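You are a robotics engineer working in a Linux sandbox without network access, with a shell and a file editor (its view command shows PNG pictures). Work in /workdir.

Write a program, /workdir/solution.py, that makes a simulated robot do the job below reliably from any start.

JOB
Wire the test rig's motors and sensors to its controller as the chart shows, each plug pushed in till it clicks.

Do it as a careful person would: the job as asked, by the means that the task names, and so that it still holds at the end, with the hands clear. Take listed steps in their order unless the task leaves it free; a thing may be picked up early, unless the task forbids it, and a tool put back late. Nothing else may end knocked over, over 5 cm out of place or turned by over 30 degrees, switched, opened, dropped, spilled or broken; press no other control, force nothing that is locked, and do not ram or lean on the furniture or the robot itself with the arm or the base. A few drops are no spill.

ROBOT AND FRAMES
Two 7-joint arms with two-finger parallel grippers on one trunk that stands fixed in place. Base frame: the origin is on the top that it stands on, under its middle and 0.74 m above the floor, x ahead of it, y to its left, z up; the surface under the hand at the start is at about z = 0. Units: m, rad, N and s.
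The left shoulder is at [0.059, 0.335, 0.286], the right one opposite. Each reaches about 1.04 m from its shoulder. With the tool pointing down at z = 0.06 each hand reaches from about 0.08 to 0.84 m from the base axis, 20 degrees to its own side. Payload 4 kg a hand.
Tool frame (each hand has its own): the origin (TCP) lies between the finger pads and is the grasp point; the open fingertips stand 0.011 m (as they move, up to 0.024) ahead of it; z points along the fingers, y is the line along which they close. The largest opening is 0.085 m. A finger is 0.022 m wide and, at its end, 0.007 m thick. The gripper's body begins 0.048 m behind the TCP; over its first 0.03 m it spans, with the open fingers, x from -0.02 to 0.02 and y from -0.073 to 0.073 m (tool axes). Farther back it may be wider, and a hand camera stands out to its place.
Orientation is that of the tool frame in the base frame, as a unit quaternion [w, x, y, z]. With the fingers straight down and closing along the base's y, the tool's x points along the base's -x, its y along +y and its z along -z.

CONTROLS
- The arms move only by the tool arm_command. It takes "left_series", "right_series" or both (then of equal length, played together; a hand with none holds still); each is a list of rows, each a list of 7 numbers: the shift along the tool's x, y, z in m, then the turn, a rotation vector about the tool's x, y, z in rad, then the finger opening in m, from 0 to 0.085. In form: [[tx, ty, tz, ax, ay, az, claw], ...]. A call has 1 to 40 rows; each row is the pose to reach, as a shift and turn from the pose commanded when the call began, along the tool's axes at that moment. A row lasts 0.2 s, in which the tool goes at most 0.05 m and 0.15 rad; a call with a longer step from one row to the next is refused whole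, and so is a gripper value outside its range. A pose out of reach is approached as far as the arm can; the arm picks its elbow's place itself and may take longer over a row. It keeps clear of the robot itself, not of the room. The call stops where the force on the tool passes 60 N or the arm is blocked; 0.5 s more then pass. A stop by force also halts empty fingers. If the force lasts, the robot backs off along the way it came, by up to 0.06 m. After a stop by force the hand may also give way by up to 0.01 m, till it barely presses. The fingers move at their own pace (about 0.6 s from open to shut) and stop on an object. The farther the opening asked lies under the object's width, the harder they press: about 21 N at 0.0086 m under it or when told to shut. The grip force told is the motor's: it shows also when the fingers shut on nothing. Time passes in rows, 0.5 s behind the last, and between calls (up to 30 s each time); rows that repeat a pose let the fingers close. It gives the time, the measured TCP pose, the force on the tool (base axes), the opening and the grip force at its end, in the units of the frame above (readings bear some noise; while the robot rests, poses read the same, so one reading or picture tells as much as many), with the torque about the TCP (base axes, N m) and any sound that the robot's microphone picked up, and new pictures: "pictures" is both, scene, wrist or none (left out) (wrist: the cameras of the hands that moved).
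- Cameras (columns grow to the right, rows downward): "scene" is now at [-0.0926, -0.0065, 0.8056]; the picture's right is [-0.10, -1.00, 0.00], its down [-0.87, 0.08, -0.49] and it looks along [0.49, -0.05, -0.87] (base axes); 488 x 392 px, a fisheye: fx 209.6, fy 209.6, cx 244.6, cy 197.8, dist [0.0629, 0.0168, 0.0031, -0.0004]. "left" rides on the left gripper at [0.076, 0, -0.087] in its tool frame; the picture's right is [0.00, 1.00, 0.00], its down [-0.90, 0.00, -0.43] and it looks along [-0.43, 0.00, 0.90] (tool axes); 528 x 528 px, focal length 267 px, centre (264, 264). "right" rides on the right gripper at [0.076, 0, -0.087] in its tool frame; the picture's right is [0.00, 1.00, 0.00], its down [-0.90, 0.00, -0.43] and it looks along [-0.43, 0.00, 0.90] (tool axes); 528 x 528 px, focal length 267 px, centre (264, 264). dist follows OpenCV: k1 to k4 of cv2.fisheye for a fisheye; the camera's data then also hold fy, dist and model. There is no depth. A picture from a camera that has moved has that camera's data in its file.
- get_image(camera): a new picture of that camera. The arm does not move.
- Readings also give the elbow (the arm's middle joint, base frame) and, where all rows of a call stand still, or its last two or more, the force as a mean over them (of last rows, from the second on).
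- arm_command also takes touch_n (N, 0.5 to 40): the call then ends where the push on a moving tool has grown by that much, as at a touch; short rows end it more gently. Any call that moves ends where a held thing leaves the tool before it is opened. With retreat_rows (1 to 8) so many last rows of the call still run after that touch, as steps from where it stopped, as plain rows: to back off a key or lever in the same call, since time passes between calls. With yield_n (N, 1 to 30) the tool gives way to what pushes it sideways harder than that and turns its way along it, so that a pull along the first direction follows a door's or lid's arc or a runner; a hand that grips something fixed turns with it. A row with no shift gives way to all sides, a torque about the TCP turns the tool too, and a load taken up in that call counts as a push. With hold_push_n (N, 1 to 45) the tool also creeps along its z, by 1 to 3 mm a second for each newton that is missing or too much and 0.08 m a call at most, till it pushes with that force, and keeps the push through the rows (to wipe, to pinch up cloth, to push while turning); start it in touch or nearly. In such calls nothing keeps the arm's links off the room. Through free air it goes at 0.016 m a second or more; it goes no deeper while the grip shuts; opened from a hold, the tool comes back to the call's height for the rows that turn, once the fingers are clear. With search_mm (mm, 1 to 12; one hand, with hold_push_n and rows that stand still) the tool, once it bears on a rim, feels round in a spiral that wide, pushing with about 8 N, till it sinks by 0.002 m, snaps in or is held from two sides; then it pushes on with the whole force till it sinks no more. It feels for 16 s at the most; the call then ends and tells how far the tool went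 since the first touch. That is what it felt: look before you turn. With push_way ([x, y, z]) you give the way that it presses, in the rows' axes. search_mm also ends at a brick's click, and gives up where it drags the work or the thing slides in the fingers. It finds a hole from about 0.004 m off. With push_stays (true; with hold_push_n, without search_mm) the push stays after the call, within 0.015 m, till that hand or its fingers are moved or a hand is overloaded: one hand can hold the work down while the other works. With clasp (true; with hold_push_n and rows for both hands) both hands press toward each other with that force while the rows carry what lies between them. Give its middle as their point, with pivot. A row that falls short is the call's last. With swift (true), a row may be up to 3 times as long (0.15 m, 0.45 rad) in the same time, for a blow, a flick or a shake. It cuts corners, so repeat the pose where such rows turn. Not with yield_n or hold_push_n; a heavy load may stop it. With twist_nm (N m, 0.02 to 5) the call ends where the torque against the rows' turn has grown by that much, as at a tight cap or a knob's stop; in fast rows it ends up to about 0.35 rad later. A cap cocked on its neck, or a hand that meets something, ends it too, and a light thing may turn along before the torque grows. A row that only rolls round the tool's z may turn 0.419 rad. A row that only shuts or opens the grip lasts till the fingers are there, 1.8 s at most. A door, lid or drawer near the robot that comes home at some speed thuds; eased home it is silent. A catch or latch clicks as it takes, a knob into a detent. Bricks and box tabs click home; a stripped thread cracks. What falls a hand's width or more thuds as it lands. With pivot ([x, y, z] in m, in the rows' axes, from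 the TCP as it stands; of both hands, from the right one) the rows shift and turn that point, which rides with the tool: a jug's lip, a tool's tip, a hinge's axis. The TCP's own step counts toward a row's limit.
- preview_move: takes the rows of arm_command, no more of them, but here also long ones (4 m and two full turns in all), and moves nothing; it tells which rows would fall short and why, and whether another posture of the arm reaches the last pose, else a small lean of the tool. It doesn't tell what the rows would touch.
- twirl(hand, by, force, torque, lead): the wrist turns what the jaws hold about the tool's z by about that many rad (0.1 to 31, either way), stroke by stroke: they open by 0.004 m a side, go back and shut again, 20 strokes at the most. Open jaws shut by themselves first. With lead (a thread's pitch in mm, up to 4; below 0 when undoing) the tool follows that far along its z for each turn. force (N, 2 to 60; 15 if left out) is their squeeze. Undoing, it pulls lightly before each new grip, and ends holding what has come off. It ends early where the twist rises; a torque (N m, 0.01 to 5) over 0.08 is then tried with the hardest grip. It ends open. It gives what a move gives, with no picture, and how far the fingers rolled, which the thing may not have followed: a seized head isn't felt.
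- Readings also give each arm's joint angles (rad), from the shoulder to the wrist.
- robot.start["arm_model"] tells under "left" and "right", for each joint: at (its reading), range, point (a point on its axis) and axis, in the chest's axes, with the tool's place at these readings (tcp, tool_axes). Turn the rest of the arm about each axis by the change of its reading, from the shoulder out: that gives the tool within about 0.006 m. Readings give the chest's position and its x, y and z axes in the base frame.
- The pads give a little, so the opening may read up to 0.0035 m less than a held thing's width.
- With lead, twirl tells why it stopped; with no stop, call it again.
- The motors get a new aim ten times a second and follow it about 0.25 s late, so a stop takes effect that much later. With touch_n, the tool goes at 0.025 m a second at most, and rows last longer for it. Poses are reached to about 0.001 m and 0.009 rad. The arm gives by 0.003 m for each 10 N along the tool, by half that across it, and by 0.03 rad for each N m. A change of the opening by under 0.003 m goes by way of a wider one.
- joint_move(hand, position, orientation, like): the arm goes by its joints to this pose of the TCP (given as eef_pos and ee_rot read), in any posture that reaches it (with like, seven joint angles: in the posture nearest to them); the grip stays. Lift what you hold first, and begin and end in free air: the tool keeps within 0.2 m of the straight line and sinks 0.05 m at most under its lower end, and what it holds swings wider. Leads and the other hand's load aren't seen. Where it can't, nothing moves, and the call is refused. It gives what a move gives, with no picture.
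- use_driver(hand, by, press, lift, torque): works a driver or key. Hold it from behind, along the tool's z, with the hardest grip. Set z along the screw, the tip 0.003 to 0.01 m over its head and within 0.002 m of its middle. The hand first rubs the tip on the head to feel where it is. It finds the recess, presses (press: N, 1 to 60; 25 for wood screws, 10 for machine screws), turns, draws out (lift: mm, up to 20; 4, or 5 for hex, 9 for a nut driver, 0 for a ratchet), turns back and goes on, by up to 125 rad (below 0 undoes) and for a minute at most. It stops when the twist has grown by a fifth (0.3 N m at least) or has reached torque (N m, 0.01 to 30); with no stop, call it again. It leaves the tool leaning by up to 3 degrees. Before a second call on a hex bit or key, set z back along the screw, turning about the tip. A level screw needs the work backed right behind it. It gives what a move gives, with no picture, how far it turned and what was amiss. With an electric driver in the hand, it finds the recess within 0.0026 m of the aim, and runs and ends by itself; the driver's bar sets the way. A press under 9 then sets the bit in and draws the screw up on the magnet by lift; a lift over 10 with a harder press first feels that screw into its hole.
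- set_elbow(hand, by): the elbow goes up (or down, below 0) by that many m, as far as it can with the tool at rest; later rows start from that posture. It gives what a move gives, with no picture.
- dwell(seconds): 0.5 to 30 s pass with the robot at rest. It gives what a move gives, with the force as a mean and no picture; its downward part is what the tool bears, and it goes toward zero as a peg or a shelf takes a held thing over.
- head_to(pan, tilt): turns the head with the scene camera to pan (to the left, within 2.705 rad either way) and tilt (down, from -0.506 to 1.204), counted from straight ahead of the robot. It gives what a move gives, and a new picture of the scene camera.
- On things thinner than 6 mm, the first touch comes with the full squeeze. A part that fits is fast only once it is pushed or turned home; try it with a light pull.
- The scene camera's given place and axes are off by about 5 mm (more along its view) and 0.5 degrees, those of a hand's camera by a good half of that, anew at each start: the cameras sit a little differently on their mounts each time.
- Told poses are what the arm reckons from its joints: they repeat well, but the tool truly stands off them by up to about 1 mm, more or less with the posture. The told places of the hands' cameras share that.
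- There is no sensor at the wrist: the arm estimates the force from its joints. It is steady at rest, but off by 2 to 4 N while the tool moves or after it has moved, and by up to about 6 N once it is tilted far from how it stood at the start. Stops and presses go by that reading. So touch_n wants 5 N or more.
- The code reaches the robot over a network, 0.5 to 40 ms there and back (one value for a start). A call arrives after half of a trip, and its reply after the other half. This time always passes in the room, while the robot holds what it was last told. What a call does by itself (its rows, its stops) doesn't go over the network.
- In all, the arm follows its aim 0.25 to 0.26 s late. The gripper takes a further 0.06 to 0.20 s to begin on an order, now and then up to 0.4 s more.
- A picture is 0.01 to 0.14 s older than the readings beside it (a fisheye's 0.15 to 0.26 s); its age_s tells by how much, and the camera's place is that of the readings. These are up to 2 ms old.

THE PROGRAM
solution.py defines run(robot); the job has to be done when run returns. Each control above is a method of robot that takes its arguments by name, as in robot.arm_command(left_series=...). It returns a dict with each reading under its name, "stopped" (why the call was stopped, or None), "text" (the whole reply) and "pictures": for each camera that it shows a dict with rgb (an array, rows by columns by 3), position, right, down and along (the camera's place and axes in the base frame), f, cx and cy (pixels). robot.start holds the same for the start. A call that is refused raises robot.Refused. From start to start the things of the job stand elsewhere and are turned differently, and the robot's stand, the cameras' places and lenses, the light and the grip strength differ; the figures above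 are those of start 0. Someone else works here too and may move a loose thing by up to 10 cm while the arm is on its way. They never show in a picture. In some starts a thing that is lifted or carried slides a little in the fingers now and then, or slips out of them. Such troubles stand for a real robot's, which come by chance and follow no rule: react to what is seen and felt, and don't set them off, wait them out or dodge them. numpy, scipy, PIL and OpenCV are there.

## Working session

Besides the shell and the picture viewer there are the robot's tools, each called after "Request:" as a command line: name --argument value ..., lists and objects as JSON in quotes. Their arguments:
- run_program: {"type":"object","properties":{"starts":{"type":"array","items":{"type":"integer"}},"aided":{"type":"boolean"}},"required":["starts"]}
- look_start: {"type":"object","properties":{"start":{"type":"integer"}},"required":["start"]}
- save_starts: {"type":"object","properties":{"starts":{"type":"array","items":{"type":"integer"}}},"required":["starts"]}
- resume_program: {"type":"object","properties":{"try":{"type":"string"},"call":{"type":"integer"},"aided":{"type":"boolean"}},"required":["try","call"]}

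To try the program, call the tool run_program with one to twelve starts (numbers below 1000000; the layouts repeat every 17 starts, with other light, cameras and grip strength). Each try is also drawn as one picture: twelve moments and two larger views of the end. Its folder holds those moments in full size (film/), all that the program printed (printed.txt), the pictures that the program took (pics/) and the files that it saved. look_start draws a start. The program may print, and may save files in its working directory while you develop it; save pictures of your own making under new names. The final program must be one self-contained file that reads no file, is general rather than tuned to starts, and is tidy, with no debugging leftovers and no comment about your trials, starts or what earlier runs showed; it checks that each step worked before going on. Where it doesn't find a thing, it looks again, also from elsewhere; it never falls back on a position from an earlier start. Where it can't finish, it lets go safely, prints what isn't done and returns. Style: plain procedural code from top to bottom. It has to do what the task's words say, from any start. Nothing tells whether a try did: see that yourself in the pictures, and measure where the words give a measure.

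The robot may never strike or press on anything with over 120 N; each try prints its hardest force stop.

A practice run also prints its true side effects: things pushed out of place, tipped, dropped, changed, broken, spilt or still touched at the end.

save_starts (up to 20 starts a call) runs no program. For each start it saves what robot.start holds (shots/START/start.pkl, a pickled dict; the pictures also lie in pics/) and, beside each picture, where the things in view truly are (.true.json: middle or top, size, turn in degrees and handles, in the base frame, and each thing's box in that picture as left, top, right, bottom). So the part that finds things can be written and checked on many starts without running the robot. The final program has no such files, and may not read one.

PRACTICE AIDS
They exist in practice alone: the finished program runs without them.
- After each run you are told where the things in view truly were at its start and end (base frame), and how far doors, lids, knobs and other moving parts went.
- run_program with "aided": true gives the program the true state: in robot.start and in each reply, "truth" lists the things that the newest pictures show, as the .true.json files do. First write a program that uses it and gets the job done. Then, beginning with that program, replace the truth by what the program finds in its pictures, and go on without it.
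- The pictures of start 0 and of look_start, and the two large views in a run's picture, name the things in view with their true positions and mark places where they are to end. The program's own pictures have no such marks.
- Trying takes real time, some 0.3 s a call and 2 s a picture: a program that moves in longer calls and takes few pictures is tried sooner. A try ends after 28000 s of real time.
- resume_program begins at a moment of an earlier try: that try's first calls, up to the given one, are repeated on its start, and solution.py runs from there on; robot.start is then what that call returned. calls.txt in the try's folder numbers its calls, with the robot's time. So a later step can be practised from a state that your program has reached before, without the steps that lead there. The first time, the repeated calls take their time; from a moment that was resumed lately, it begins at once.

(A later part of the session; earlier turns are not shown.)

```bash
cd /workdir && cat src/d_leads.py src/e_plan.py
```

```text
# ---------------------------------------------------------------- plugs and cables

def read_map(patch, layer, points, beyond=0.0):
    """Values of a table map's layer where the camera sees these points."""
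    offset = at_height(patch["view"], points, patch["points"][0, 0, 2]) - patch["points"][0, 0]
    cells = np.stack([offset @ heading(patch["yaw"]), offset @ leftward(patch["yaw"])]) / patch["cell"]
    image = patch[layer] if isinstance(layer, str) else layer
    return map_coordinates(image.astype(np.float32, copy=False), cells, order=1, cval=beyond)


def beside(plug, ahead, left=0.0, z=None):
    """Points given from a plug's middle, along its nose and to its left."""
    points = plug["at"] + np.multiply.outer(ahead, heading(plug["yaw"])) + np.multiply.outer(left, leftward(plug["yaw"]))
    return points if z is None else points * [1, 1, 0] + np.multiply.outer(z, UP)


def paleness(patch):
    """How much each cell looks like a plug's body, which is lighter and bluer than the table."""
    pale = 0.65 * np.clip(patch["blue"] / 0.12, -0.2, 1) + 0.35 * np.clip((patch["light"] - 1) / 0.2, 0, 1)
    return (pale * (1 - patch["dark"])).astype(np.float32)


def fit_plug(patch, pale, plug):
    """Sharpen a plug's place and yaw by its body's outline and its black boot."""
    sight = (plug["at"] - patch["view"]["position"]) / (patch["view"]["position"][2] - plug["at"][2])
    slant = sight @ heading(plug["yaw"])
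    boot = min(BOOT_RADIUS * slant, BODY[2] / 2 * slant) - BODY[0] / 2
    width = BODY[1] / 2 + BODY[2] / 2 * abs(sight @ leftward(plug["yaw"]))
    rim = max(0.001, patch["cell"])
    marks = []
    for side in (-1, 1):
        for along in np.linspace(-0.007, 0.009, 5):
            marks += [(along, side * (width - rim), 1, 0), (along, side * (width + rim), -1, 0)]
        marks += [(boot + rim, side * 0.001, 0, -2), (boot - rim, side * 0.001, 0, 2), (boot + 0.004, side * 0.003, 1, -1)]
        for along in np.linspace(-0.004, -0.014, 5):
            marks += [(boot + along, side * 0.0008, 0, 0.6), (boot + along, side * 0.0045, 0, -0.3)]
    ahead, left, by_pale, by_dark = np.array(marks).T
    best = np.array([*plug["at"][:2], plug["yaw"]])
    for step, turn, n in ((0.0012, 0.06, 5), (0.0003, 0.015, 3)):
        trials = best + (np.indices([2 * n + 1] * 3).reshape(3, -1).T - n) * [step, step, turn]
        cos, sin = np.cos(trials[:, 2:]), np.sin(trials[:, 2:])
        points = np.stack([trials[:, :1] + ahead * cos - left * sin, trials[:, 1:2] + ahead * sin + left * cos,
                           np.full((len(trials), len(marks)), plug["at"][2])], -1)
        best = trials[(read_map(patch, pale, points) @ by_pale + read_map(patch, "dark", points) @ by_dark).argmax()]
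    return dict(plug, at=np.array([best[0], best[1], plug["at"][2]]), yaw=wrap(best[2]))


def find_plugs(patch):
    """The plugs that lie on a patch of the table: middle of the body, yaw of the nose, and how sure each is."""
    pale, cell = paleness(patch), patch["cell"]
    reach = int(0.026 / cell)
    rows, columns = np.mgrid[-reach:reach + 1, -reach:reach + 1] * cell
    turns = np.arange(0, 2 * np.pi, np.pi / 16)
    scores = []
    for turn in turns:
        ahead, left = rows * np.cos(turn) + columns * np.sin(turn), abs(columns * np.cos(turn) - rows * np.sin(turn))
        body = (abs(ahead) < 0.011) & (left < 0.0065)
        round_it = (left > 0.0105) & (left < 0.0155) & (abs(ahead) < 0.012) | (abs(ahead + 0.02) < 0.003) & (left < 0.009)
        boot = (abs(ahead + 0.02) < 0.005) & (left < 0.002)
        bodily = cv2.filter2D(pale, -1, (body / body.sum() - round_it / round_it.sum()).astype(np.float32))
        booted = cv2.filter2D(patch["dark"].astype(np.float32), -1, (boot / boot.sum()).astype(np.float32))
        scores.append(np.clip(bodily, 0, 1) * np.sqrt(np.clip(booted, 0, 1)))
    score, turn = np.max(scores, 0) * patch["open"], turns[np.argmax(scores, 0)]
    plugs = []
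    for i, j in sorted(np.argwhere((score == maximum_filter(score, 5)) & (score > 0.45)), key=lambda c: -score[tuple(c)]):
        plug = {"at": patch["points"][i, j], "yaw": wrap(turn[i, j] + patch["yaw"]), "sure": float(score[i, j])}
        if all(np.linalg.norm(plug["at"] - known["at"]) > 0.0135 for known in plugs):
            plugs.append(fit_plug(patch, pale, plug))
    return plugs


def cable_height(start_z, s):
    """Height of a cable s m on from a boot at start_z."""
    droop = 0.04 + 3.0 * max(start_z - BODY[2] / 2, 0.0)
    return 0.0025 + (start_z - 0.0025) * (1 + np.cos(np.pi * min(s / droop, 1.0))) / 2


def cable_layer(patch, plugs):
    """Where a cable may run: dark lines, and beneath the plugs."""
    dark = patch["dark"].astype(np.float32)
    wide = cv2.morphologyEx(dark, cv2.MORPH_OPEN, np.ones([int(0.016 / patch["cell"])] * 2, np.uint8))
    layer = cv2.GaussianBlur(dark - 0.6 * wide, (0, 0), 0.0009 / patch["cell"])
    crest = patch["open"] & (layer > 0.3) & (layer > 0.85 * maximum_filter(layer, 3))
    layer = np.clip(layer / (np.percentile(layer[crest], 15) if crest.any() else 1), 0, 1)
    for plug in plugs:
        offset = patch["points"] - at_height(patch["view"], beside(plug, 0.005), patch["points"][0, 0, 2])
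        under = (abs(offset @ heading(plug["yaw"])) < 0.021) & (abs(offset @ leftward(plug["yaw"])) < 0.011)
        layer[under] = np.maximum(layer[under], 0.6)
    return layer


def trace(patch, layer, start, ends):
    """Follow the cable from a plug's boot. For each end: the cost of the best way there, and that way."""
    step, boot = 0.005, -BODY[0] / 2 - BOOT
    bends = np.array([-0.36, -0.24, -0.14, -0.065, 0, 0.065, 0.14, 0.24, 0.36])
    at, yaw = np.tile(beside(start, boot), (3, 1)), start["yaw"] + np.pi + np.array([-0.15, 0.0, 0.15])
    cost, history = np.zeros(3), []
    best = [(NO_WAY, None)] * len(ends)
    for count in range(1, int((CABLE + 0.05) / step)):
        parents = np.repeat(np.arange(len(at)), len(bends))
        bend = np.tile(bends, len(at))
        z = cable_height(start["at"][2], count * step)
        yaw = yaw[parents] + bend
        run = np.sqrt(step ** 2 - (z - at[0, 2]) ** 2)
        at = np.stack([at[parents, 0] + run * np.cos(yaw), at[parents, 1] + run * np.sin(yaw), np.full(len(yaw), z)], 1)
        cost = cost[parents] + 1.2 * (1 - read_map(patch, layer, at)) ** 2 + (bend / 0.55) ** 2
        order = np.argsort(cost)
        order = order[cost[order] < cost[order[0]] + 7]
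        cells = np.round(at[order, :2] / 0.0015) @ [1e6, 1e3] + np.round(wrap(yaw[order]) / 0.1)
        keep = order[np.sort(np.unique(cells, return_index=True)[1])[:1500]]
        at, yaw, cost = at[keep], yaw[keep], cost[keep]
        history.append((at, parents[keep]))
        if count * step < CABLE - 0.05:
            continue
        for k, end in enumerate(ends):
            miss = at_height(patch["view"], at, end["at"][2]) - beside(end, boot)
            ahead, left = miss @ heading(end["yaw"]), miss @ leftward(end["yaw"])
            spread = 0.009 + 0.2 * (start["at"][2] + end["at"][2] - BODY[2])
            total = (cost + (left / 0.004) ** 2 + (ahead / 0.008) ** 2 + (wrap(yaw - end["yaw"]) / 0.5) ** 2
                     + 0.5 * ((count * step - ahead - CABLE) / spread) ** 2)
            if total.min() < best[k][0]:
                index, way = total.argmin(), []
                for points, before in history[::-1]:
                    way.append(points[index])
                    index = before[index]
                best[k] = (total.min(), np.array(way[::-1]))
    return best


def matchings(indices):
    """All ways to put these in pairs; with an odd count, one stays single."""
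    if len(indices) < 2:
        return [[]]
    ways = matchings(indices[1:]) if len(indices) % 2 else []
    for other in indices[1:]:
        rest = [index for index in indices[1:] if index != other]
        ways += [[(indices[0], other)] + more for more in matchings(rest)]
    return ways


# ---------------------------------------------------------------- what the hands can do

def seat(socket, short=0.0):
    """A plug's place in a socket, or so many m short of it."""
    return {"at": rig_point(-BODY[0] / 2 - short, socket["left"], SOCKET_Z), "yaw": state["rig"]["yaw"]}


def grasp_pose(thing, pitch, roll=0.0):
    """The hand's pose for taking a plug, or a spot of cable, from the table."""
    axes = tool(thing["yaw"], pitch, roll)
    if thing.get("cable"):
        tips = beside(thing, 0.0, 0.0, 0.0006 + 0.011 * abs(np.sin(pitch)))
    else:
        low = max(0.0038, 0.0012 + (PICK_GAP / 2 + 0.007) * abs(np.sin(roll)))
        tips = beside(thing, -0.004, 0.0, low + 0.011 * abs(np.sin(pitch)))
    return tips - TIP * axes[:, 2], axes


def carrying_pose(plug, pitch):
    """The hand's pose when the plug that it took from the table is at this place."""
    position, axes = grasp_pose(plug, pitch)
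    return position + (plug["at"][2] - BODY[2] / 2) * UP, axes


def box_distance(coordinates, low, high):
    outside = np.maximum(np.array(low) - coordinates, coordinates - np.array(high))
    return np.linalg.norm(np.maximum(outside, 0), axis=-1).min()


def within_reach(hand, position, axes):
    """Whether an arm reaches a pose, with room between the hand and the robot's own mast and arms."""
    wrist = position - WRIST * axes[:, 2]
    yaw = wrap(np.arctan2(axes[1, 1], axes[0, 1]) - np.pi / 2 + SIDE[hand] * 1.3)
    if not 0.26 < np.linalg.norm(wrist - state["shoulder"][hand]) < 0.718 or abs(yaw) > 2.2:
        return False
    points = position + np.vstack([HAND_OUTLINE, WRIST_OUTLINE]) @ axes.T
    posts = [(np.zeros(3), 0.06)] + [(shoulder, 0.065) for shoulder in state["shoulder"].values()]
    return all(np.linalg.norm((points - post)[:, :2], axis=1).min() > radius for post, radius in posts)


def clear_of_rig(position, axes):
    """Whether the hand has room beside the rig and the plugs in it, and stays over the work area."""
    points = np.stack(rig_coordinates(position + HAND_OUTLINE @ axes.T), 1)
    end = RIG_LENGTH / 2
    boxes = [((0, -end, 0), (0.3, end, RIG_HEIGHT)), ((0.015, -end, 0), (0.3, end, 0.088))]
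    boxes += [((-0.036, socket["left"] - 0.009, 0), (0, socket["left"] + 0.009, SOCKET_Z + 0.008))
              for socket in state["sockets"] if socket["filled"]]
    return abs(points[:, 1]).max() < 0.49 and min(box_distance(points, *box) for box in boxes) > 0.004


def can_take(hand, thing, pitch, roll=0.0):
    position, axes = grasp_pose(thing, pitch, roll)
    return (clear_of_rig(position, axes) and within_reach(hand, position, axes)
            and within_reach(hand, position + 0.08 * UP, axes))


def can_insert(hand, socket, pitch):
    return pitch >= 0 and all(within_reach(hand, *carrying_pose(seat(socket, short), pitch))
                              for short in (-0.004, STAND_OFF))


def direct_grips(plug, socket):
    """The (hand, pitch) with which one hand can take a plug and push it into a socket."""
    return [(hand, pitch) for pitch in PITCHES for hand in HANDS
            if can_insert(hand, socket, pitch) and can_take(hand, plug, pitch)]


def crowding(patch, plugs, thing):
    """What lies in the fingers' way round a plug or a spot of cable: 0 for nothing, 1 or more if it is blocked."""
    middle, inner, outer = (0.0, 0.005, 0.017) if thing.get("cable") else (-0.004, 0.0105, 0.021)
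    ahead, left = np.meshgrid(middle + np.linspace(-0.013, 0.013, 14), np.linspace(inner, outer, 8))
    under_fingers = beside(thing, np.vstack([ahead, ahead]), np.vstack([left, -left]), 0.003)
    cables = (read_map(patch, "dark", under_fingers) > 0.6).mean()
    blocked = 0.0
    for other in plugs:
        offset = beside(other, *np.meshgrid(np.linspace(-0.02, 0.024, 12), [-0.007, 0, 0.007])) - thing["at"]
        near = (abs(offset @ heading(thing["yaw"]) - middle) < 0.013) & (abs(offset @ leftward(thing["yaw"])) < outer + 0.004)
        if near.any() and np.linalg.norm(other["at"] - thing["at"]) > 0.004:
            blocked = 1.0
    if thing.get("cable"):
        return blocked + 25 * cables
    top = beside(thing, *np.meshgrid(np.linspace(-0.009, 0.010, 14), np.linspace(-0.005, 0.005, 8)), BODY[2])
    return blocked + min(2 * cables, 0.4) + min(12 * (read_map(patch, "dark", top) > 0.4).mean(), 1.0)


def free_room(scene, plug, way):
    """For each cell of the table, the distance to the nearest thing other than this lead."""
    patch = scene["patch"]
    taken = ((patch["dark"] > 0.5) | (cv2.blur(paleness(patch), (3, 3)) > 0.45) | ~patch["open"]).astype(np.uint8)
    own = [(beside(plug, ahead), 0.011) for ahead in (-0.012, 0.0, 0.012, 0.02)]
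    for point, radius in own + [(point, 0.0045) for point in way[:40]]:
        offset = at_height(patch["view"], point, patch["points"][0, 0, 2]) - patch["points"][0, 0]
        cell = [int(round(offset @ axis / patch["cell"])) for axis in (leftward(patch["yaw"]), heading(patch["yaw"]))]
        cv2.circle(taken, cell, int(round(radius / patch["cell"])), 0, -1)
    return cv2.distanceTransform(1 - taken, cv2.DIST_L2, 5) * patch["cell"]


def moved_along(thing, plug, spot):
    """Where a thing that rides with a plug gets to when the plug goes to a spot."""
    turn = wrap(spot["yaw"] - plug["yaw"])
    offset = Rotation.from_euler("z", turn).apply(thing["at"] - plug["at"])
    return dict(thing, at=spot["at"] + offset, yaw=wrap(thing["yaw"] + turn))


def clear_spot(scene, task, hand, held, pitch):
    """A free place to lay a plug, from which a hand can take it to its socket."""
    plug, way = task["plug"], task["way"]
    room = free_room(scene, plug, way)
    anchor = way[min(len(way) - 1, 30 + int(np.linalg.norm(held["at"] - plug["at"]) / 0.007))]
    slack = np.linalg.norm(plug["at"] - anchor)
    spots = []
    for offset in (np.indices((21, 21)).reshape(2, -1).T - 10) * 0.018:
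        at = plug["at"] + [*offset, 0.0]
        spot = {"at": at, "yaw": np.arctan2(*(at - anchor)[1::-1])}
        tethered = task["anchor"] and np.linalg.norm(at - seat(task["anchor"], 0.07)["at"]) > 0.34
        if tethered or np.linalg.norm(offset) < 0.035 or abs(wrap(spot["yaw"] - plug["yaw"])) > 1.3:
            continue
        free = read_map(scene["patch"], room, beside(spot, np.linspace(-0.025, 0.02, 5))).min()
        spots.append((2.0 * np.linalg.norm(offset) + 3.0 * max(0, slack - np.linalg.norm(at - anchor))
                      + 40 * max(0, 0.035 - free) + 15 * max(0, rig_coordinates(at)[0] + 0.11), spot))
    for _, spot in sorted(spots, key=lambda entry: entry[0]):
        margins = [dict(spot, at=spot["at"] + 0.015 * heading(turn)) for turn in np.arange(4) * np.pi / 2]
        if can_take(hand, moved_along(held, plug, spot), pitch) and all(direct_grips(m, task["socket"]) for m in margins):
            return spot
    return None


def options(scene, task):
    """Ways to get on with a task: push its plug in, or first shift it by its body or by its cable."""
    plug, way = task["plug"], task["way"]
    found = []
    crowded = crowding(scene["patch"], scene["plugs"], plug)
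    if not task["doubtful"]:
        for hand, pitch in direct_grips(plug, task["socket"]):
            found.append((crowded + abs(pitch - PITCHES[0]), "insert", plug, hand, pitch, 0.0))
    for hand in HANDS:
        leans = sorted(((pitch, roll) for pitch in PITCHES + (-0.15, -0.3) for roll in (0, 0.17, -0.17, 0.33, -0.33)),
                       key=lambda lean: abs(lean[0] - PITCHES[0]) + abs(lean[1]))
        for pitch, roll in [lean for lean in leans if can_take(hand, plug, *lean)][:2]:
            found.append((0.45 + crowded + 0.5 * abs(pitch - PITCHES[0]) + 0.5 * abs(roll), "shift", plug, hand, pitch, roll))
    for k in range(5, min(len(way) - 3, 45), 2):
        spot = {"at": way[k] * [1, 1, 0] + 0.002 * UP, "yaw": np.arctan2(*(way[k - 3] - way[k + 3])[1::-1]), "cable": True}
        crowded = crowding(scene["patch"], scene["plugs"], spot)
        for hand in HANDS:
            if crowded < 1 and can_take(hand, spot, 0.0):
                found.append((0.75 + 0.008 * k + crowded, "shift", spot, hand, 0.0, 0.0))
    plans = []
    for cost, action, held, hand, pitch, roll in found:
        cost += sum(0.35 for at, tried in state["failures"] if tried == action and np.linalg.norm(at - held["at"]) < 0.015)
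        plans.append(dict(task, cost=task["cost"] + cost, action=action, held=held, hand=hand, pitch=pitch, roll=roll))
    return plans


# ---------------------------------------------------------------- which plug goes where

def survey_table(hand):
    """Look down on the table till all loose plugs show."""
    scenes = []
    for ahead, left, z in ((-0.135, 0, 0.35), (-0.12, 0, 0.47), (-0.135, 0.15, 0.37), (-0.135, -0.15, 0.37)):
        position = rig_point(ahead, left, z)
        position[0] = max(position[0], 0.19)
        bring(hand, position, tool(), OPEN)
        view = look(hand)
        patch = table_map(view, rig_point(-0.14, 0, 0), (0.23, 0.52), 0.0015, BODY[2] / 2)
        for socket in state["sockets"]:
            socket["filled"] = socket["filled"] and holds_plug(view, socket)
        filled = [seat(socket)["at"] for socket in state["sockets"] if socket["filled"]]
        plugs = [plug for plug in find_plugs(patch)
                 if all(np.linalg.norm(at_height(view, plug["at"], SOCKET_Z) - at) > 0.014 for at in filled)]
        loose = len(state["sockets"]) - len(filled)
        scenes.append({"patch": patch, "plugs": plugs[:loose]})
        if len(plugs) >= loose:
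            break
    return max(scenes, key=lambda scene: len(scene["plugs"]))


def holds_plug(view, socket):
    """Whether a plug's pale body and black boot stand in front of a socket."""
    plug, offsets = seat(socket), np.linspace(-0.003, 0.003, 5)
    body = sample(view, beside(plug, *np.meshgrid(2 * offsets, offsets), SOCKET_Z + BODY[2] / 2))[0].mean(2)
    boot = sample(view, beside(plug, *np.meshgrid(offsets - 0.018, 1.5 * offsets)))[0].mean(2)
    return bool(boot.min(0).mean() < 0.62 * np.median(body))


def straight_way(plug):
    return beside(plug, -BODY[0] / 2 - BOOT - 0.005 * np.arange(1, 10))


def list_tasks(scene):
    """What could be done next: the free end of a half-wired lead, else the first end of any loose lead."""
    patch, plugs = scene["patch"], scene["plugs"]
    layer = cable_layer(patch, plugs)
    ways = [trace(patch, layer, plug, plugs) for plug in plugs]
    costs = np.array([[cost for cost, _ in each] for each in ways]).reshape(len(plugs), len(plugs))
    costs = (costs + costs.T) / 2

    def best_matching(indices):
        return min((sum(costs[pair] for pair in pairs), pairs) for pairs in matchings(indices))

    tasks = []
    for pair in state["pairs"]:
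        if pair[0]["filled"] != pair[1]["filled"] and plugs:
            anchor, socket = pair if pair[0]["filled"] else pair[::-1]
            from_socket = trace(patch, layer, seat(anchor), plugs)
            totals = np.array([from_socket[k][0] + 0.5 * best_matching([i for i in range(len(plugs)) if i != k])[0]
                               + 3.0 * any(np.linalg.norm(plug["at"] - at) < 0.008 for at in state["lay_before"])
                               for k, plug in enumerate(plugs)])
            k = totals.argmin()
            way = straight_way(plugs[k]) if from_socket[k][1] is None else from_socket[k][1][::-1]
            doubtful = np.sum(totals < totals[k] + 2.0) > 1 and state["doubts"] < 2
            tasks.append({"plug": plugs[k], "way": way, "socket": socket, "anchor": anchor, "doubtful": doubtful,
                          "cost": 0.0, "totals": totals})
    if tasks:
        return tasks
    waiting = [pair for pair in state["pairs"] if not pair[0]["filled"] and not pair[1]["filled"]]
    partners = dict(best_matching(list(range(len(plugs))))[1])
    partners.update({b: a for a, b in partners.items()})
    for side in (1, -1):
        on_side = [pair for pair in waiting if side * (pair[0]["left"] - pair[1]["left"]) > 0]
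        if not on_side:
            continue
        pair = max(on_side, key=lambda sockets: side * sockets[1]["left"])
        for k, plug in enumerate(plugs):
            way = ways[k][partners[k]][1] if k in partners else None
            far_end = beside(plug, -CABLE) if way is None else way[-1]
            way = straight_way(plug) if way is None else way
            toward = np.sign(rig_coordinates(plug["at"])[1] - rig_coordinates(far_end)[1])
            socket = max(pair, key=lambda each: toward * each["left"])
            pushed = max(0.0, 0.33 - np.linalg.norm(far_end - seat(socket, 0.05)["at"]))
            nearest = max(rig_coordinates(point)[0] for point in (plug["at"], far_end, *way))
            behind = rig_coordinates(far_end)[0] > -0.015
            tasks.append({"plug": plug, "way": way, "socket": socket, "anchor": None, "doubtful": False,
                          "cost": 4 * pushed + 18 * min(-nearest, 0.09) + 2 * -nearest + 1.5 * behind})
    return tasks
```

```bash
cd /workdir && cat src/f_skills.py src/dev.py tmp/inhand.py
```

```text
# ---------------------------------------------------------------- handling

def park_pose(hand):
    return np.array([0.55, 0.24 * SIDE[hand], 0.58]), tool(0.0, 0.7)


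def rise(hand, z):
    position, axes = pose(hand)
    return [(position + (z - position[2]) * UP, axes)] if position[2] < z else []


def park(hand):
    if np.linalg.norm(pose(hand)[0] - park_pose(hand)[0]) > 0.02:
        move(hand, rise(hand, 0.17) + [(np.array([0.36, 0.05 * SIDE[hand], 0.36]), tool(0.0, 0.2)), park_pose(hand)])


def bring(hand, position, axes, grip=None):
    """Take an empty hand to a pose by way of the free air over the table, the other hand out of the way."""
    park(OTHER[hand])
    path = rise(hand, 0.17) if np.linalg.norm((pose(hand)[0] - position)[:2]) > 0.04 else []
    if path and grip == OPEN:
        move(hand, path)
        path = []
    if position[2] < 0.17 and (path or pose(hand)[0][2] > 0.165):
        path.append((position + (0.17 - position[2]) * UP, axes))
    return move(hand, path + [(position, axes)], grip=grip, rest=1)


def would_reach(hand, poses):
    start = pose(hand)
    try:
        reply = state["robot"].preview_move(**{hand + "_series": [row(hand, start, *each) for each in poses]})
    except state["robot"].Refused:
        return False
    return "fall short" not in reply["text"]


def choose_plan(scene, tasks):
    plans = sorted((plan for task in tasks for plan in options(scene, task)), key=lambda plan: plan["cost"])
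    for plan in plans[:25]:
        hand, held, pitch = plan["hand"], plan["held"], plan["pitch"]
        if plan["action"] == "insert":
            ends = [carrying_pose(seat(plan["socket"], short), pitch) for short in (STAND_OFF, -0.004)]
        else:
            plan["spot"] = clear_spot(scene, plan, hand, held, pitch)
            if plan["spot"] is None:
                continue
            ends = [grasp_pose(moved_along(held, plan["plug"], plan["spot"]), pitch)]
        position, axes = grasp_pose(held, pitch, plan["roll"])
        above = (position + 0.09 * UP, axes)
        park(OTHER[hand])
        if would_reach(hand, [above, (position, axes), above, (ends[0][0] + 0.06 * UP, ends[0][1])] + ends):
            return plan
    return None


def look_closely(hand, thing, pitch, roll):
    """Hover over a plug or a spot of cable and find it anew; None if it has gone or is hemmed in."""
    position, axes = grasp_pose(thing, pitch, roll)
    if not bring(hand, position + 0.065 * UP + 0.012 * heading(thing["yaw"]), axes,
                 CABLE_GAP if thing.get("cable") else PICK_GAP):
        return None
    patch = table_map(look(hand), beside(thing, -0.03), (0.09, 0.09), 0.0008, BODY[2] / 2, thing["yaw"])
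    plugs = find_plugs(patch)
    if thing.get("cable"):
        along, across = np.linspace(-0.012, 0.012, 9), np.linspace(-0.0012, 0.0012, 3)
        trials = [dict(thing, at=beside(thing, 0.0, left), yaw=thing["yaw"] + turn)
                  for left in np.arange(-0.006, 0.0061, 0.0005) for turn in np.arange(-0.3, 0.31, 0.06)]
        darkness = [read_map(patch, 1 - patch["light"], beside(trial, *np.meshgrid(along, across))).mean() for trial in trials]
        found = trials[int(np.argmax(darkness))] if max(darkness) > 0.35 else None
    else:
        found = min((plug for plug in plugs if np.linalg.norm(plug["at"] - thing["at"]) < 0.011
                     and abs(wrap(plug["yaw"] - thing["yaw"])) < 0.35),
                    key=lambda plug: np.linalg.norm(plug["at"] - thing["at"]), default=None)
    if found is None or (crowding(patch, plugs, found) >= 1 and state["stuck"] < 4):
        return None
    return found


def let_go(hand, opening=PICK_GAP):
    set_grip(hand, opening)
    position, axes = pose(hand)
    move(hand, [(position + 0.02 * UP, axes)], step=0.01)
    move(hand, rise(hand, 0.12), step=0.03)


def take(hand, thing, pitch, roll):
    """Close the fingers on a plug or a spot of cable. Give it as last seen, or None if it isn't held."""
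    thing = look_closely(hand, thing, pitch, roll)
    if thing is None:
        return None
    position, axes = grasp_pose(thing, pitch, roll)
    move(hand, [(position + 0.05 * UP, axes), (position + 0.018 * UP, axes)], step=0.015)
    settle(hand, position + 0.018 * UP, axes, 0.0008)
    if not move(hand, [(position, axes)], step=0.005, touch_n=9) and pose(hand)[0][2] > position[2] + 0.0015:
        move(hand, rise(hand, 0.12), step=0.02)
        return None
    set_grip(hand, 0.0)
    low, high = (0.0005, 0.0045) if thing.get("cable") else (0.011, 0.0162)
    if not low < gap(hand) < high:
        let_go(hand, CABLE_GAP if thing.get("cable") else PICK_GAP)
        return None
    return thing


def boot_in_hand(hand, view, hold):
    """How far the start of the held plug's boot shows ahead of where it should, along the plug."""
    position, axes = pose(hand)
    ahead = np.arange(-0.012, 0.012, 0.0002)
    start = position + axes @ hold["middle"] + axes @ (hold["top"] * BOOT_RADIUS - hold["nose"] * BODY[0] / 2)
    points = grid(start, axes @ hold["nose"], ahead, axes[:, 1], np.linspace(-0.001, 0.001, 5))
    light = np.log(sample(view, points)[0].mean((1, 2)) + 10)
    sums = np.concatenate([[0], np.cumsum(light)])
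    rise_at = sums[20:] - 2 * sums[10:-10] + sums[:-20]
    return ahead[9 + rise_at.argmax()] + 0.0001


def hold_of(hand, plug):
    """Where a plug that has just been gripped on the table sits in the hand, in the tool's axes."""
    position, axes = pose(hand)
    nose, top = axes.T @ heading(plug["yaw"]) * [1, 0, 1], axes.T @ UP * [1, 0, 1]
    hold = {"middle": axes.T @ (plug["at"] - position) * [1, 0, 1],
            "nose": nose / np.linalg.norm(nose), "top": top / np.linalg.norm(top)}
    hold["middle"] = hold["middle"] + boot_in_hand(hand, look(hand), hold) * hold["nose"]
    return hold


def holding_pose(hold, plug):
    """The hand's pose that brings the held plug to this place."""
    axes = np.stack([heading(plug["yaw"]), leftward(plug["yaw"]), UP], 1) @ np.array([hold["nose"], [0, 1, 0], hold["top"]])
    return plug["at"] - axes @ hold["middle"], axes


def lift_path(hand, thing, z):
    """Up from the table and a little back along the cable; from beside the rig, first out in front of it."""
    position, axes = pose(hand)
    ahead = rig_coordinates(thing["at"])[0]
    out = max(0.0, ahead + 0.085) * -heading(state["rig"]["yaw"])
    path = [(position + 0.006 * UP, axes)]
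    if ahead > -0.025:
        path.append((position + 0.018 * UP + out, axes))
    return path + [(position + out + (z - thing["at"][2]) * UP - 0.015 * heading(thing["yaw"]), axes)]


def shift(plan):
    """Take a plug by its body or its cable and lay it on a clear spot."""
    hand, pitch = plan["hand"], plan["pitch"]
    held = take(hand, plan["held"], pitch, plan["roll"])
    if held is None:
        return False
    position, axes = grasp_pose(moved_along(plan["held"], plan["plug"], plan["spot"]), pitch)
    z = 0.02 if held.get("cable") else 0.04
    path = lift_path(hand, held, z) + [(position + z * UP, axes)]
    carried = move(hand, path, step=0.012)
    if carried:
        move(hand, [(position + 0.002 * UP, axes)], step=0.005, touch_n=8)
    let_go(hand, CABLE_GAP if held.get("cable") else PICK_GAP)
    return carried


def lay_down(hand, hold, plug):
    """Put the held plug back on the table, in front of the rig."""
    position, axes = holding_pose(hold, plug)
    move(hand, [(pose(hand)[0] - 0.02 * heading(state["rig"]["yaw"]), pose(hand)[1])], step=0.01)
    move(hand, rise(hand, 0.10) + [(position + 0.07 * UP, axes), (position + 0.025 * UP, axes)], step=0.02)
    move(hand, [(position + 0.002 * UP, axes)], step=0.005, touch_n=8)
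    let_go(hand)


def socket_ahead(view, socket):
    """The middle of the socket that shows between the fingers, or None."""
    colours, _, points = face_patch(view, socket["left"], 0.022, SOCKET_Z - 0.02, SOCKET_Z + 0.02)
    contrast, solid = socket_response(colours)
    offset = points - rig_point(0, socket["left"], SOCKET_Z)
    near = (abs(offset @ leftward(state["rig"]["yaw"])) < 0.007) & (abs(offset[..., 2]) < 0.007)
    best = np.unravel_index(np.argmax(np.where(near, contrast, -1)), contrast.shape)
    return at_height(view, points[best], SOCKET_Z) if solid[best] > 0.0 else None


def clicked():
    return "snap" in state["last"]["text"] or "click" in state["last"]["text"]


def push_in(hand, hold, home):
    """Push the held plug home, feeling for the socket if it meets the rim. Tell whether it clicked."""
    position, axes = holding_pose(hold, home)
    way = heading(home["yaw"])
    move(hand, [(position - (NOSE + 0.005) * way, axes)], step=0.005)
    settle(hand, position - (NOSE + 0.005) * way, axes)
    move(hand, [(position + 0.006 * way, axes)], step=0.002, touch_n=14)
    if not clicked():
        state["last"] = state["robot"].arm_command(
            **{hand + "_series": [row(hand, pose(hand), *pose(hand))] * 3}, hold_push_n=15, search_mm=4,
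            push_way=[float(v) for v in hold["nose"]])
    return clicked()


def insert(plan):
    """Take a plug from the table and push it into its socket till it clicks."""
    hand, socket = plan["hand"], plan["socket"]
    plug = take(hand, plan["plug"], plan["pitch"], 0.0)
    if plug is None:
        return False
    hold = hold_of(hand, plug)
    position, axes = holding_pose(hold, seat(socket, STAND_OFF))
    path = lift_path(hand, plug, CARRY_Z) + [(position + (CARRY_Z - SOCKET_Z) * UP, axes), (position, axes)]
    if not move(hand, path, step=0.02, rest=1) or gap(hand) < 0.011:
        let_go(hand)
        return False
    view = look(hand)
    slid = boot_in_hand(hand, view, hold)
    mouth = socket_ahead(view, socket)
    log("slid", slid, "mouth", None if mouth is None else np.array(rig_coordinates(mouth)) - [0, socket["left"], 0])
    if mouth is not None and abs(slid) < 0.004:
        home = {"at": mouth - BODY[0] / 2 * heading(state["rig"]["yaw"]), "yaw": state["rig"]["yaw"]}
        socket["filled"] = push_in(hand, hold, home)
        log("end", socket["filled"], pose(hand)[0] - holding_pose(hold, home)[0], np.array(state["last"][hand + "_ft_force"]))
    if socket["filled"]:
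        let_go(hand, RELEASE_GAP)
    else:
        lay_down(hand, hold, plug)
    return socket["filled"]


# ---------------------------------------------------------------- the job

def ready_hands():
    """Turn both wrists over, so that they can swing to either end of a lead, and find each camera's mount."""
    for hand in sorted(HANDS, key=lambda each: -SIDE[each] * pose(each)[0][1]):
        move(hand, [(np.array([0.42, 0.24 * SIDE[hand], 0.42]), tool())], grip=OPEN)
    for hand in HANDS:
        views = [look(hand)]
        for x, y, z, like in ((0.45, 0.22, 0.42, -0.8), (0.45, 0.22, 0.42, None), (0.38, 0.12, 0.45, -0.8),
                              (0.50, 0.30, 0.50, -0.8), (0.38, 0.12, 0.45, None), (0.50, 0.30, 0.50, None)):
            q = state["last"][hand + "_joint angles"]
            posture = [0.0, 0.3, like, 1.3] if like else q[:4]
            try:
                swing(hand, [x, y * SIDE[hand], z], tool(), [*posture, -2.9, -1.6, -0.5])
                break
            except state["robot"].Refused:
                continue
        move(hand, [park_pose(hand)], rest=1)
        state["mount"][hand] = find_mount(views + [look(hand)])


def view_from(position, axes):
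    """A picture from a pose, by the hand that reaches it best."""
    for hand in sorted(HANDS, key=lambda each: SIDE[each] * position[1]):
        if within_reach(hand, position, axes):
            bring(hand, position, axes, OPEN)
            return [look(hand)]
    return []


def find_rig():
    for x, y, z in ((0.21, 0.02, 0.42), (0.21, 0.15, 0.46), (0.21, -0.15, 0.46), (0.30, 0.0, 0.50)):
        for view in view_from(np.array([x, y, z]), tool()):
            state["rig"] = find_board(view)
            if state["rig"]:
                return True
    return False


def read_job():
    """Find the rig's sockets and pair them as the chart shows, looking from more places till both agree."""
    chart, views = [], []
    for lefts, ahead, pitch in (((0.18, 0.0, -0.18), 0.12, 0.5), ((0.24, 0.08, -0.08, -0.24), 0.10, 0.65),
                                ((0.13, -0.13), 0.16, 0.4)):
        if not find_rig():
            continue
        yaw = state["rig"]["yaw"]
        for view in view_from(rig_point(ahead, 0, 0.36), tool(yaw, pitch)):
            chart = max(read_chart(view), chart, key=len)
        for left in lefts:
            views += view_from(rig_point(-0.05, left, 0.13), tool(yaw, 0.35))
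        state["sockets"] = [dict(socket, filled=False) for socket in read_sockets(views)]
        state["pairs"] = pair_up(state["sockets"], chart)
        if state["pairs"]:
            return True
    return False


def working_hand():
    return min(HANDS, key=lambda hand: pose(hand)[0][2])


def wire():
    for _ in range(45):
        scene = survey_table(working_hand())
        if all(socket["filled"] for socket in state["sockets"]) or state["stuck"] > 8:
            return
        plan = choose_plan(scene, list_tasks(scene))
        if plan is None:
            state["stuck"] += 3
            continue
        log("PLAN", plan["action"], plan["hand"], plan["held"], "pitch", plan["pitch"], plan["roll"], "socket", plan["socket"]["left"], "cost", plan["cost"], plan.get("totals"), plan.get("spot"))
        if plan["anchor"] is None:
            state["lay_before"], state["doubts"] = [plug["at"] for plug in scene["plugs"]], 0
        state["doubts"] += plan["doubtful"]
        worked = insert(plan) if plan["action"] == "insert" else shift(plan)
        state["stuck"] = 0 if worked and plan["action"] == "insert" else state["stuck"] + 1
        if not worked:
            state["failures"].append((plan["held"]["at"], plan["action"]))


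def run(robot):
    chest = np.array(robot.start["chest position"], float)
    state.clear()
    state.update(robot=robot, last=robot.start, grip={hand: OPEN for hand in HANDS}, mount={hand: CAMERA for hand in HANDS},
                 shoulder={hand: chest + [0.06, 0.333 * SIDE[hand], 0.0] for hand in HANDS},
                 sockets=[], pairs=[], failures=[], lay_before=[], doubts=0, stuck=0)
    ready_hands()
    if not read_job():
        print("Not done: the rig's sockets and the chart could not be read.")
    else:
        wire()
    for hand in HANDS:
        park(hand)
    print([socket["filled"] for socket in state["sockets"]])

# ======================= development harness (not part of the final program)
import pickle as _pk, time as _tm, traceback as _tb, sys as _sys
_REC = []
_LOG = []
def _strip(r):
    o = {k: v for k, v in r.items() if k != 'pictures'}
    o['pictures'] = {c: {k: v for k, v in p.items() if k != 'rgb'} for c, p in (r.get('pictures') or {}).items()}
    return o
class _Proxy:
    def __init__(s, robot):
        s._r = robot; s.start = robot.start; s.Refused = robot.Refused
        _REC.append(('start', {}, _strip(robot.start)))
    def __getattr__(s, name):
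        f = getattr(s._r, name)
        def call(**kw):
            try: r = f(**kw)
            except s._r.Refused as e:
                _REC.append((name, kw, {'refused': str(e)})); _LOG.append('#%d REFUSED %s %s' % (len(_REC) - 1, name, e)); raise
            _REC.append((name, kw, _strip(r)))
            std = ('clock', 'left_', 'right_', 'chest', 'head pan', 'left joints allow', 'right joints allow', 'picture', 'truth')
            ex = [l for l in r['text'].split('\n') if l and not l.startswith(std)]
            if name != 'get_image' and (ex or r.get('stopped')): _LOG.append('#%d %s stopped=%s | %s' % (len(_REC) - 1, name, r.get('stopped'), ' | '.join(ex)[:300]))
            return r
        return call
def _fmt(v):
    if isinstance(v, np.ndarray): return np.array2string(v, precision=4, suppress_small=True, max_line_width=400).replace('\n', '') if v.size < 10 else 'arr%s' % (v.shape,)
    if isinstance(v, (float, np.floating)): return '%.4f' % v
    if isinstance(v, dict): return 'pic' if 'rgb' in v else '{' + ' '.join('%s:%s' % (k, _fmt(x)) for k, x in v.items()) + '}'
    if isinstance(v, (list, tuple)): return '[' + ', '.join(_fmt(x) for x in v[:12]) + ']'
    return str(v)
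def log(*a):
    _LOG.append('#%d t%.0f ' % (len(_REC) - 1, state.get('last', {}).get('clock', 0)) + ' '.join(_fmt(x) for x in a))
def _watch(name):
    f = globals()[name]
    def g(*a, **k):
        r = f(*a, **k); log(name, _fmt(list(a))[:160], '->', _fmt(r)[:700]); return r
    globals()[name] = g
for _n in globals().get('_WATCH', ()):
    if _n in globals(): _watch(_n)
_run = run
def run(robot):
    t0 = _tm.time()
    try: _run(_Proxy(robot))
    except Exception:
        _LOG.append(_tb.format_exc()); print(_tb.format_exc()[-600:])
    log('real time', _tm.time() - t0, 'cpu', _tm.process_time())
    _pk.dump(_REC, open('rec.pkl', 'wb')); open('log.txt', 'w').write('\n'.join(_LOG) + '\n')
NOSE_HEIGHT = 0.0072
def resting_height(droop):
    """Height of a plug's middle when it lies on the table with its nose down by this angle."""
    return np.maximum(BODY[2] / 2 * np.cos(droop) + BODY[0] / 2 * abs(np.sin(droop)),
                      NOSE_HEIGHT / 2 * np.cos(droop) + (BODY[0] / 2 + NOSE) * np.sin(droop))

def fit_hold(view, hold, W=(1,1,1,2,1), sat=0.25, prior=3.0):
    position, axes = view['tcp'], view['tool']
    along, droop = (each.ravel()[:, None] for each in np.meshgrid(np.arange(-0.008, 0.008, 0.0002), np.arange(-0.24, 0.55, 0.02)))
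    nose = np.cos(droop) * hold["nose"] - np.sin(droop) * hold["top"]
    top = np.cos(droop) * hold["top"] + np.sin(droop) * hold["nose"]
    middle = hold["middle"] + along * hold["nose"] + (resting_height(droop) - BODY[2] / 2) * hold["top"]
    image = np.log(view['rgb'] + 10)
    score = -prior * abs(droop[:,0]) - 60*abs(along[:,0])
    edges = ((0.0245, 0.0036, (-0.004, 0.004)), (0.0117, 0.0062, (-0.005, 0.005)), (-0.0117, 0.0062, (-0.005, 0.005)), (-0.012, 0.004, (-0.001, 0.001)), (-0.012, -0.0062, (0.005, 0.006)))
    for k,(a, z, (y0, y1)) in enumerate(edges):
        ys = np.linspace(y0, y1, 6); ys = np.r_[ys, -ys]
        pts = position + ((middle + a * nose + z * top)[:, None] + ys[:, None] * [0, 1, 0]) @ axes.T
        px = project(view, pts).astype(np.float32)
        before, after = (cv2.remap(image, px[..., 0], px[..., 1] + d, cv2.INTER_LINEAR).mean(1) for d in (-1.2, 1.2))
        step = after - before
        s = np.clip(step.mean(1), 0, None) if k == 3 else np.linalg.norm(step, axis=1)/1.73 + 2*np.ptp(step,axis=1)
        score = score + W[k] * s / (s + sat)
    b = score.argmax()
    return along[b,0], droop[b,0], score[b], {"middle": middle[b], "nose": nose[b], "top": top[b]}
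```

```bash
cd /workdir && ls; ls tries 2>/dev/null | tail -20; cat tmp/lg.py tmp/ov.py tmp/exp1.py rec.py; cat tmp/t6.py
```

```text
build.sh
kin.py
lib0.py
main.py
pics
rec.py
runs
shots
solution.py
src
start0
tmp
vt.py
import sys,re; sys.path.insert(0,'/workdir')
from rec import *
run=sys.argv[1]; a=int(sys.argv[2]) if len(sys.argv)>2 else 0; b=int(sys.argv[3]) if len(sys.argv)>3 else 9999
R=load(run,False); L=[]
last=None
for i,(n,kw,r) in enumerate(R):
    for t in r.get('truth') or []:
        if t['name']=='test rig':
            c=(t['centre'][0],t['centre'][1],t['yaw'])
            if last is None or abs(c[0]-last[0])+abs(c[1]-last[1])>0.0015: L.append((i,'#%d RIG %s'%(i,c))); last=c
for l in open(glob.glob(f'/workdir/runs/{run}')[0]+'/log.txt'):
    l=l.rstrip(); m=re.match(r'#(\d+)',l)
    if not m: L.append((9998,l)); continue
    if re.search('would_reach|look_closely|let_go|push_in|find_|every row is in reach|take .*-> {',l): continue
    l=re.sub(r'take \[.*->','take',l)
    for x,y in (('{at:',''),('arm_command ',''),('stopped=None | ',''),(' None None',''),('the force on the tool changed by as much as was asked; the commanded pose now lies on the row\'s line, as far along as the tool got','TOUCH'),('it sank and bears again, or is held from two sides; the commanded pose is now the measured one','SANK'),('stopped=stopped in ',''),('tool went since the first touch','went')): l=l.replace(x,y)
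    l=re.sub(r'\| stopped in row.*','',l); l=re.sub(r' sure:[0-9.]*}','',l); l=re.sub(r'(\.\d\d\d)\d',r'\1',l) if 'PLAN' in l else l; l=re.sub(r'  +',' ',l)
    l=re.sub(r'(\d\d?\.\d)\d\d(?=[ \]].*(None|\[.*yaw))',r'\1',l) if 0 else l
    L.append((int(m.group(1)),l[:200]))
for i,l in sorted(L,key=lambda x:x[0]):
    if a<=i<=b: print(l)
# overview pictures of a run, cropped: ov.py RUN [from to] 
import sys; sys.path.insert(0,'/workdir')
from rec import *
run=sys.argv[1]; a=int(sys.argv[2]) if len(sys.argv)>2 else 0; b=int(sys.argv[3]) if len(sys.argv)>3 else 9999
cols=int(sys.argv[4]) if len(sys.argv)>4 else 4
R=load(run,False); ims=[]; last=None
for i,(n,kw,r) in enumerate(R):
    if 'left_eef_pos' in r: last=r
    for c,p in r.get('pictures',{}).items():
        if c=='scene' or not a<=i<=b or i<20: continue
        pos,ax=pose(last,c)
        if pos[2]>0.3 and pos[0]<0.33:
            im=np.ascontiguousarray(cv2.imread(p['file'])[::-1,::-1][195:480,20:508])
            cv2.putText(im,'#%d'%i,(3,14),0,0.5,(0,0,255),1); ims.append(im)
while len(ims)%cols: ims.append(ims[0]*0)
im=np.vstack([np.hstack(ims[i:i+cols]) for i in range(0,len(ims),cols)])
if cols<3: im=cv2.resize(im,None,fx=1.6,fy=1.6,interpolation=cv2.INTER_CUBIC)
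cv2.imwrite('/workdir/tmp/g.png',im)

def push_in(hand, hold, home):
    h=hand; robot=state['robot']; way=heading(home['yaw']); lf=leftward(home['yaw']); socket=state['target']
    def rep(tag):
        d=pose(h)[0]-ph
        log(tag,np.round(np.array([d@way,d@lf,d[2]])*1000,1),np.array(state['last'][h+'_ft_force']),'SNAP' if clicked() else '')
    def rows(ds,**kw):
        st=pose(h)
        state['last']=robot.arm_command(**{h+'_series':[row(h,st,st[0]+d*way,st[1]) for d in ds]},**kw)
    for mode,dy in (('fast',0),('slow',0),('fast',0.001),('fast',-0.001),('slow',0.001),('slow',-0.001),('fast',0)):
        ph,ax=holding_pose(hold,home)
        p0=ph-0.0175*way+dy*lf
        move(h,[(p0,ax)],step=0.005); settle(h,p0,ax,0.0006); rep('PRE %s %s'%(mode,dy))
        move(h,[(p0+0.011*way,ax)],step=0.002,touch_n=8); rep(' in')
        for over in (0.006,0.009,0.012,0.015):
            d=(ph-pose(h)[0])@way+over
            rows([d,d,d-over-(0.002 if mode=='fast' else 0)] if mode=='fast' else list(np.linspace(0,d,8)[1:])+[d,d-over]); rep(' stroke %s'%over)
            if clicked(): break
            if mode=='fast': 
                move(h,[(ph-0.007*way+dy*lf,ax)],step=0.004); rep('  back')
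        rows([-0.03,-0.03]); rep(' out')
        move(h,[holding_pose(hold,seat(socket,STAND_OFF))],step=0.005,rest=1)
        view=look(h); mouth=socket_ahead(view,socket)
        log('slid',boot_in_hand(h,view,hold),'mouth',None if mouth is None else np.array(rig_coordinates(mouth)) - [0, socket["left"], 0])
        if mouth is None: break
        state['rig']['middle']=state['rig']['middle']+(mouth-rig_point(0,socket['left'],SOCKET_Z))
        home = {"at": mouth - BODY[0] / 2 * heading(state["rig"]["yaw"]), "yaw": state["rig"]["yaw"]}
    state['done']=True
    return False

def wire():
    k=-1 if state['rig']['middle'][1]<0.01 else 0
    state['target']=socket=state['sockets'][k]
    for _ in range(4):
        scene=survey_table(working_hand())
        tasks=[dict(t,socket=socket,cost=4*np.linalg.norm(t['plug']['at']-seat(socket)['at'])) for t in list_tasks(scene)]
        plan=choose_plan(scene,tasks)
        log('PLAN',plan['action'],plan['hand'],plan['held'],plan['pitch'],socket['left'])
        insert(plan) if plan['action']=='insert' else shift(plan)
        if state.get('done'): return
import pickle,glob,cv2,numpy as np,json,re
from scipy.spatial.transform import Rotation
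np.set_printoptions(precision=4,suppress=True,linewidth=220)
def load(run,rgb=True):
    d=glob.glob(f'/workdir/runs/{run}')[0]
    R=pickle.load(open(d+'/rec.pkl','rb'))
    files={c:sorted(glob.glob(f'{d}/pics/*_{c}.png'),key=lambda f:int(f.split('/')[-1].split('_')[0])) for c in ('left','right','scene')}
    n=dict(left=0,right=0,scene=0)
    for name,kw,r in R:
        for c,p in r.get('pictures',{}).items():
            p['file']=files[c][n[c]]; n[c]+=1
            if rgb: p['rgb']=cv2.imread(p['file'])[...,::-1].copy()
    return R
def shots(run):
    """(index, hand, picture, last reading, truth)"""
    out=[];last=None
    for i,(name,kw,r) in enumerate(load(run)):
        if 'left_eef_pos' in r: last=r
        for c,p in r.get('pictures',{}).items():
            if c!='scene': out.append((i,c,p,last,r.get('truth')))
    return out
def pose(r,h):
    w,x,y,z=r[h+'_ee_rot']; return np.array(r[h+'_eef_pos']),Rotation.from_quat([x,y,z,w]).as_matrix()
def save(f,im):
    im=np.clip(im,0,255).astype(np.uint8); cv2.imwrite(f,im[...,::-1] if im.ndim==3 else im)
from t1 import *
import pickle,os
build(['a_motion','b_camera','c_rig','d_leads','e_plan'],open('inhand.py').read())
S=G['state']
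if not os.path.exists('held.pkl'):
    D=[]
    for run in ['007_start0','007_start1','007_start10','007_start12','009_start0','009_start1','009_start12']:
        V=views(run); prev=None
        for v in V:
            if 0.011<v['gap']<0.0165 and v['tcp'][2]<0.07:
                if v['tcp'][2]<0.04: prev=v
                T=[t for t in v['truth'] if t['name']=='lead plug']
                if not T: continue
                t=min(T,key=lambda t:np.linalg.norm(np.array(t['centre'])-v['tcp']))
                D.append((run,v,prev,t))
    pickle.dump([(r,dict(v,rgb=v['rgb'].astype(np.uint8),truth=None),dict(tcp=p['tcp'],tool=p['tool']),t) for r,v,p,t in D],open('held.pkl','wb'))
D=pickle.load(open('held.pkl','rb'))
def ev(verbose=False,**kw):
  E={0:[],1:[]}
  for run,v,p,t in D:
    v=dict(v,rgb=v['rgb'].astype(np.float32))
    ax=p['tool']; f=-ax[:,0]*[1,1,0]; f/=np.linalg.norm(f)
    tips=p['tcp']+0.0245*ax[:,2]; at=(tips+0.004*f)*[1,1,0]+[0,0,0.0065]
    hold=dict(middle=ax.T@(at-p['tcp'])*[1,0,1],nose=ax.T@f,top=ax.T@G['UP'])
    al,dr,sc,h=G['fit_hold'](v,hold,**kw)
    n=v['tool']@h['nose']; tip=v['tcp']+v['tool']@(h['middle']+0.0245*h['nose'])
    tl=np.radians(t['tilt']); yw=np.radians(t['yaw']+90); nt=np.array([np.cos(yw)*np.sin(tl),np.sin(yw)*np.sin(tl),-np.cos(tl)])
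    ttip=np.array(t['centre'])+0.02325*nt
    e=[(tip-ttip)@nt*1e3,(tip-ttip)[2]*1e3,np.degrees(np.arcsin(nt[2])-np.arcsin(n[2]))]
    k=int(v['tcp'][2]>0.04); E[k].append(e)
    if verbose and (abs(e[2])>3 or abs(e[0])>2 or abs(t['tilt']-90)>3): print(run,v['i'],k,'al %.1f dr %.2f sc %.2f'%(al*1e3,dr,sc),'tilt',t['tilt'],np.round(e,1))
  for k in E: e=np.array(E[k]); print(kw,k,len(e),'med',np.median(e,0).round(1),'mad',np.median(abs(e-np.median(e,0)),0).round(1),'bad',(abs(e[:,2])>4).sum(),(abs(e[:,0])>2).sum())
if __name__=='__main__': ev(True)
```

View /workdir/start0/pics/000_scene.png

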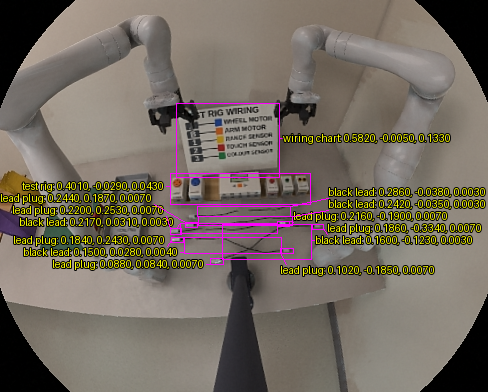

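```bash
cd /workdir && ls runs && python tmp/ov.py 007_start12 0 9999 3 && python tmp/lg.py 007_start12 | grep -E "PLAN|end|RIG|real" | cut -c1-170
```

```text
002_start0
003_start0
004_start0
005_start14
005_start2
005_start4
005_start7
006_start0
006_start1
006_start10
006_start12
006_start15
006_start3
006_start5
006_start7
007_start0
007_start1
007_start10
007_start12
008_start0
009_start0
009_start1
009_start10
009_start12
#1 RIG (0.448, 0.132, -88.0)
#27 t65 PLAN insert left [ 0.414 -0.237 0.006] yaw:-1.404 pitch 0.080 0.000 socket -0.201 cost 0.155
#40 t91 end True [ 0.0003 -0.0003 0.0004] [-10.1 1.7 1.6]
#43 RIG (0.449, 0.131, -87.0)
#48 t107 PLAN shift right [0.357 0.232 0.006] yaw:0.996 pitch 0.420 -0.330 socket -0.067 cost 0.785 [ 1.816 5.137 21.693 21.682 5.489 18.682 21.693 21.713 21.679] [0.213 
#63 t134 PLAN insert right [0.209 0.235 0.006] yaw:1.495 pitch 0.080 0.000 socket -0.067 cost 0.000 [ 6.104 21.686 21.695 21.695 1.735 21.686 7.674 21.672 21.674] None
#79 t161 end True [ 0.0002 0. -0. ] [-11.1 -3.3 4.7]
#86 t167 PLAN insert right [0.311 0.271 0.006] yaw:1.449 pitch 0.080 0.000 socket 0.184 cost 1.405
#100 t196 end True [ 0.0007 -0.0008 0.0002] [ 0.3 -0.1 0.3]
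#108 t211 PLAN insert left [ 0.271 -0.061 0.006] yaw:-1.449 pitch 0.080 0.000 socket 0.065 cost 0.000 [21.495 21.515 20.762 21.515 1.432 21.509 21.509] None
#121 t232 end True [0. 0.0002 0.0003] [-12. -1.9 1.9]
#128 t239 PLAN insert left [ 0.137 -0.089 0.006] yaw:-1.737 pitch 0.080 0.000 socket -0.135 cost 1.982
#140 t261 end True [ 0.0008 -0.0006 -0.0001] [-8.9 -1.4 1.7]
#148 t274 PLAN insert right [0.202 0.335 0.006] yaw:1.570 pitch 0.080 0.000 socket -0.034 cost 0.205 [21.223 21.274 21.223 1.262 21.274] None
#162 t297 end True [0.0001 0.0002 0.0002] [-8.3 -3.2 4.9]
#170 t309 PLAN insert left [ 0.219 -0.185 0.006] yaw:-1.677 pitch 0.080 0.000 socket -0.266 cost 1.846
#181 t330 end True [ 0.0002 -0.0003 0.0003] [-10.8 1.8 1.2]
#183 RIG (0.451, 0.131, -87.0)
#189 t344 PLAN insert right [0.274 0.227 0.006] yaw:1.374 pitch 0.080 0.000 socket -0.001 cost 0.000 [18. 1.509 21. ] None
#201 t370 end True [0.0029 0.0001 0.0004] [-2.5 0.7 -0.2]
#209 t390 PLAN shift left [0.234 0.11 0.002 ] yaw:-1.309 cable:True} pitch 0.000 0.000 socket 0.031 cost 2.942 None [ 0.225 -0.081 0.006] yaw:-1.562}
#225 t418 PLAN shift right [0.231 0.306 0.002 ] yaw:1.557 cable:True} pitch 0.000 0.000 socket 0.264 cost 2.650 None [0.302 0.196 0.006] yaw:0.600}
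#240 t447 PLAN insert left [0.299 0.198 0.006] yaw:0.619 pitch 0.000 0.000 socket 0.264 cost 1.816
#253 t467 end True [ 0.0007 -0.0001 0.0002] [-11.1 -4.9 2.9]
#258 RIG (0.453, 0.132, -87.0)
#260 t474 PLAN insert left [0.272 0.000 0.006] yaw:-1.600 pitch 0.080 0.000 socket 0.031 cost 0.400 [0.907] None
#271 t501 end True [ 0.0052 0.0002 -0.002 ] [-2.1 -0.9 1.2]
#278 t513 real time 1316.8165 cpu 54.8318
```

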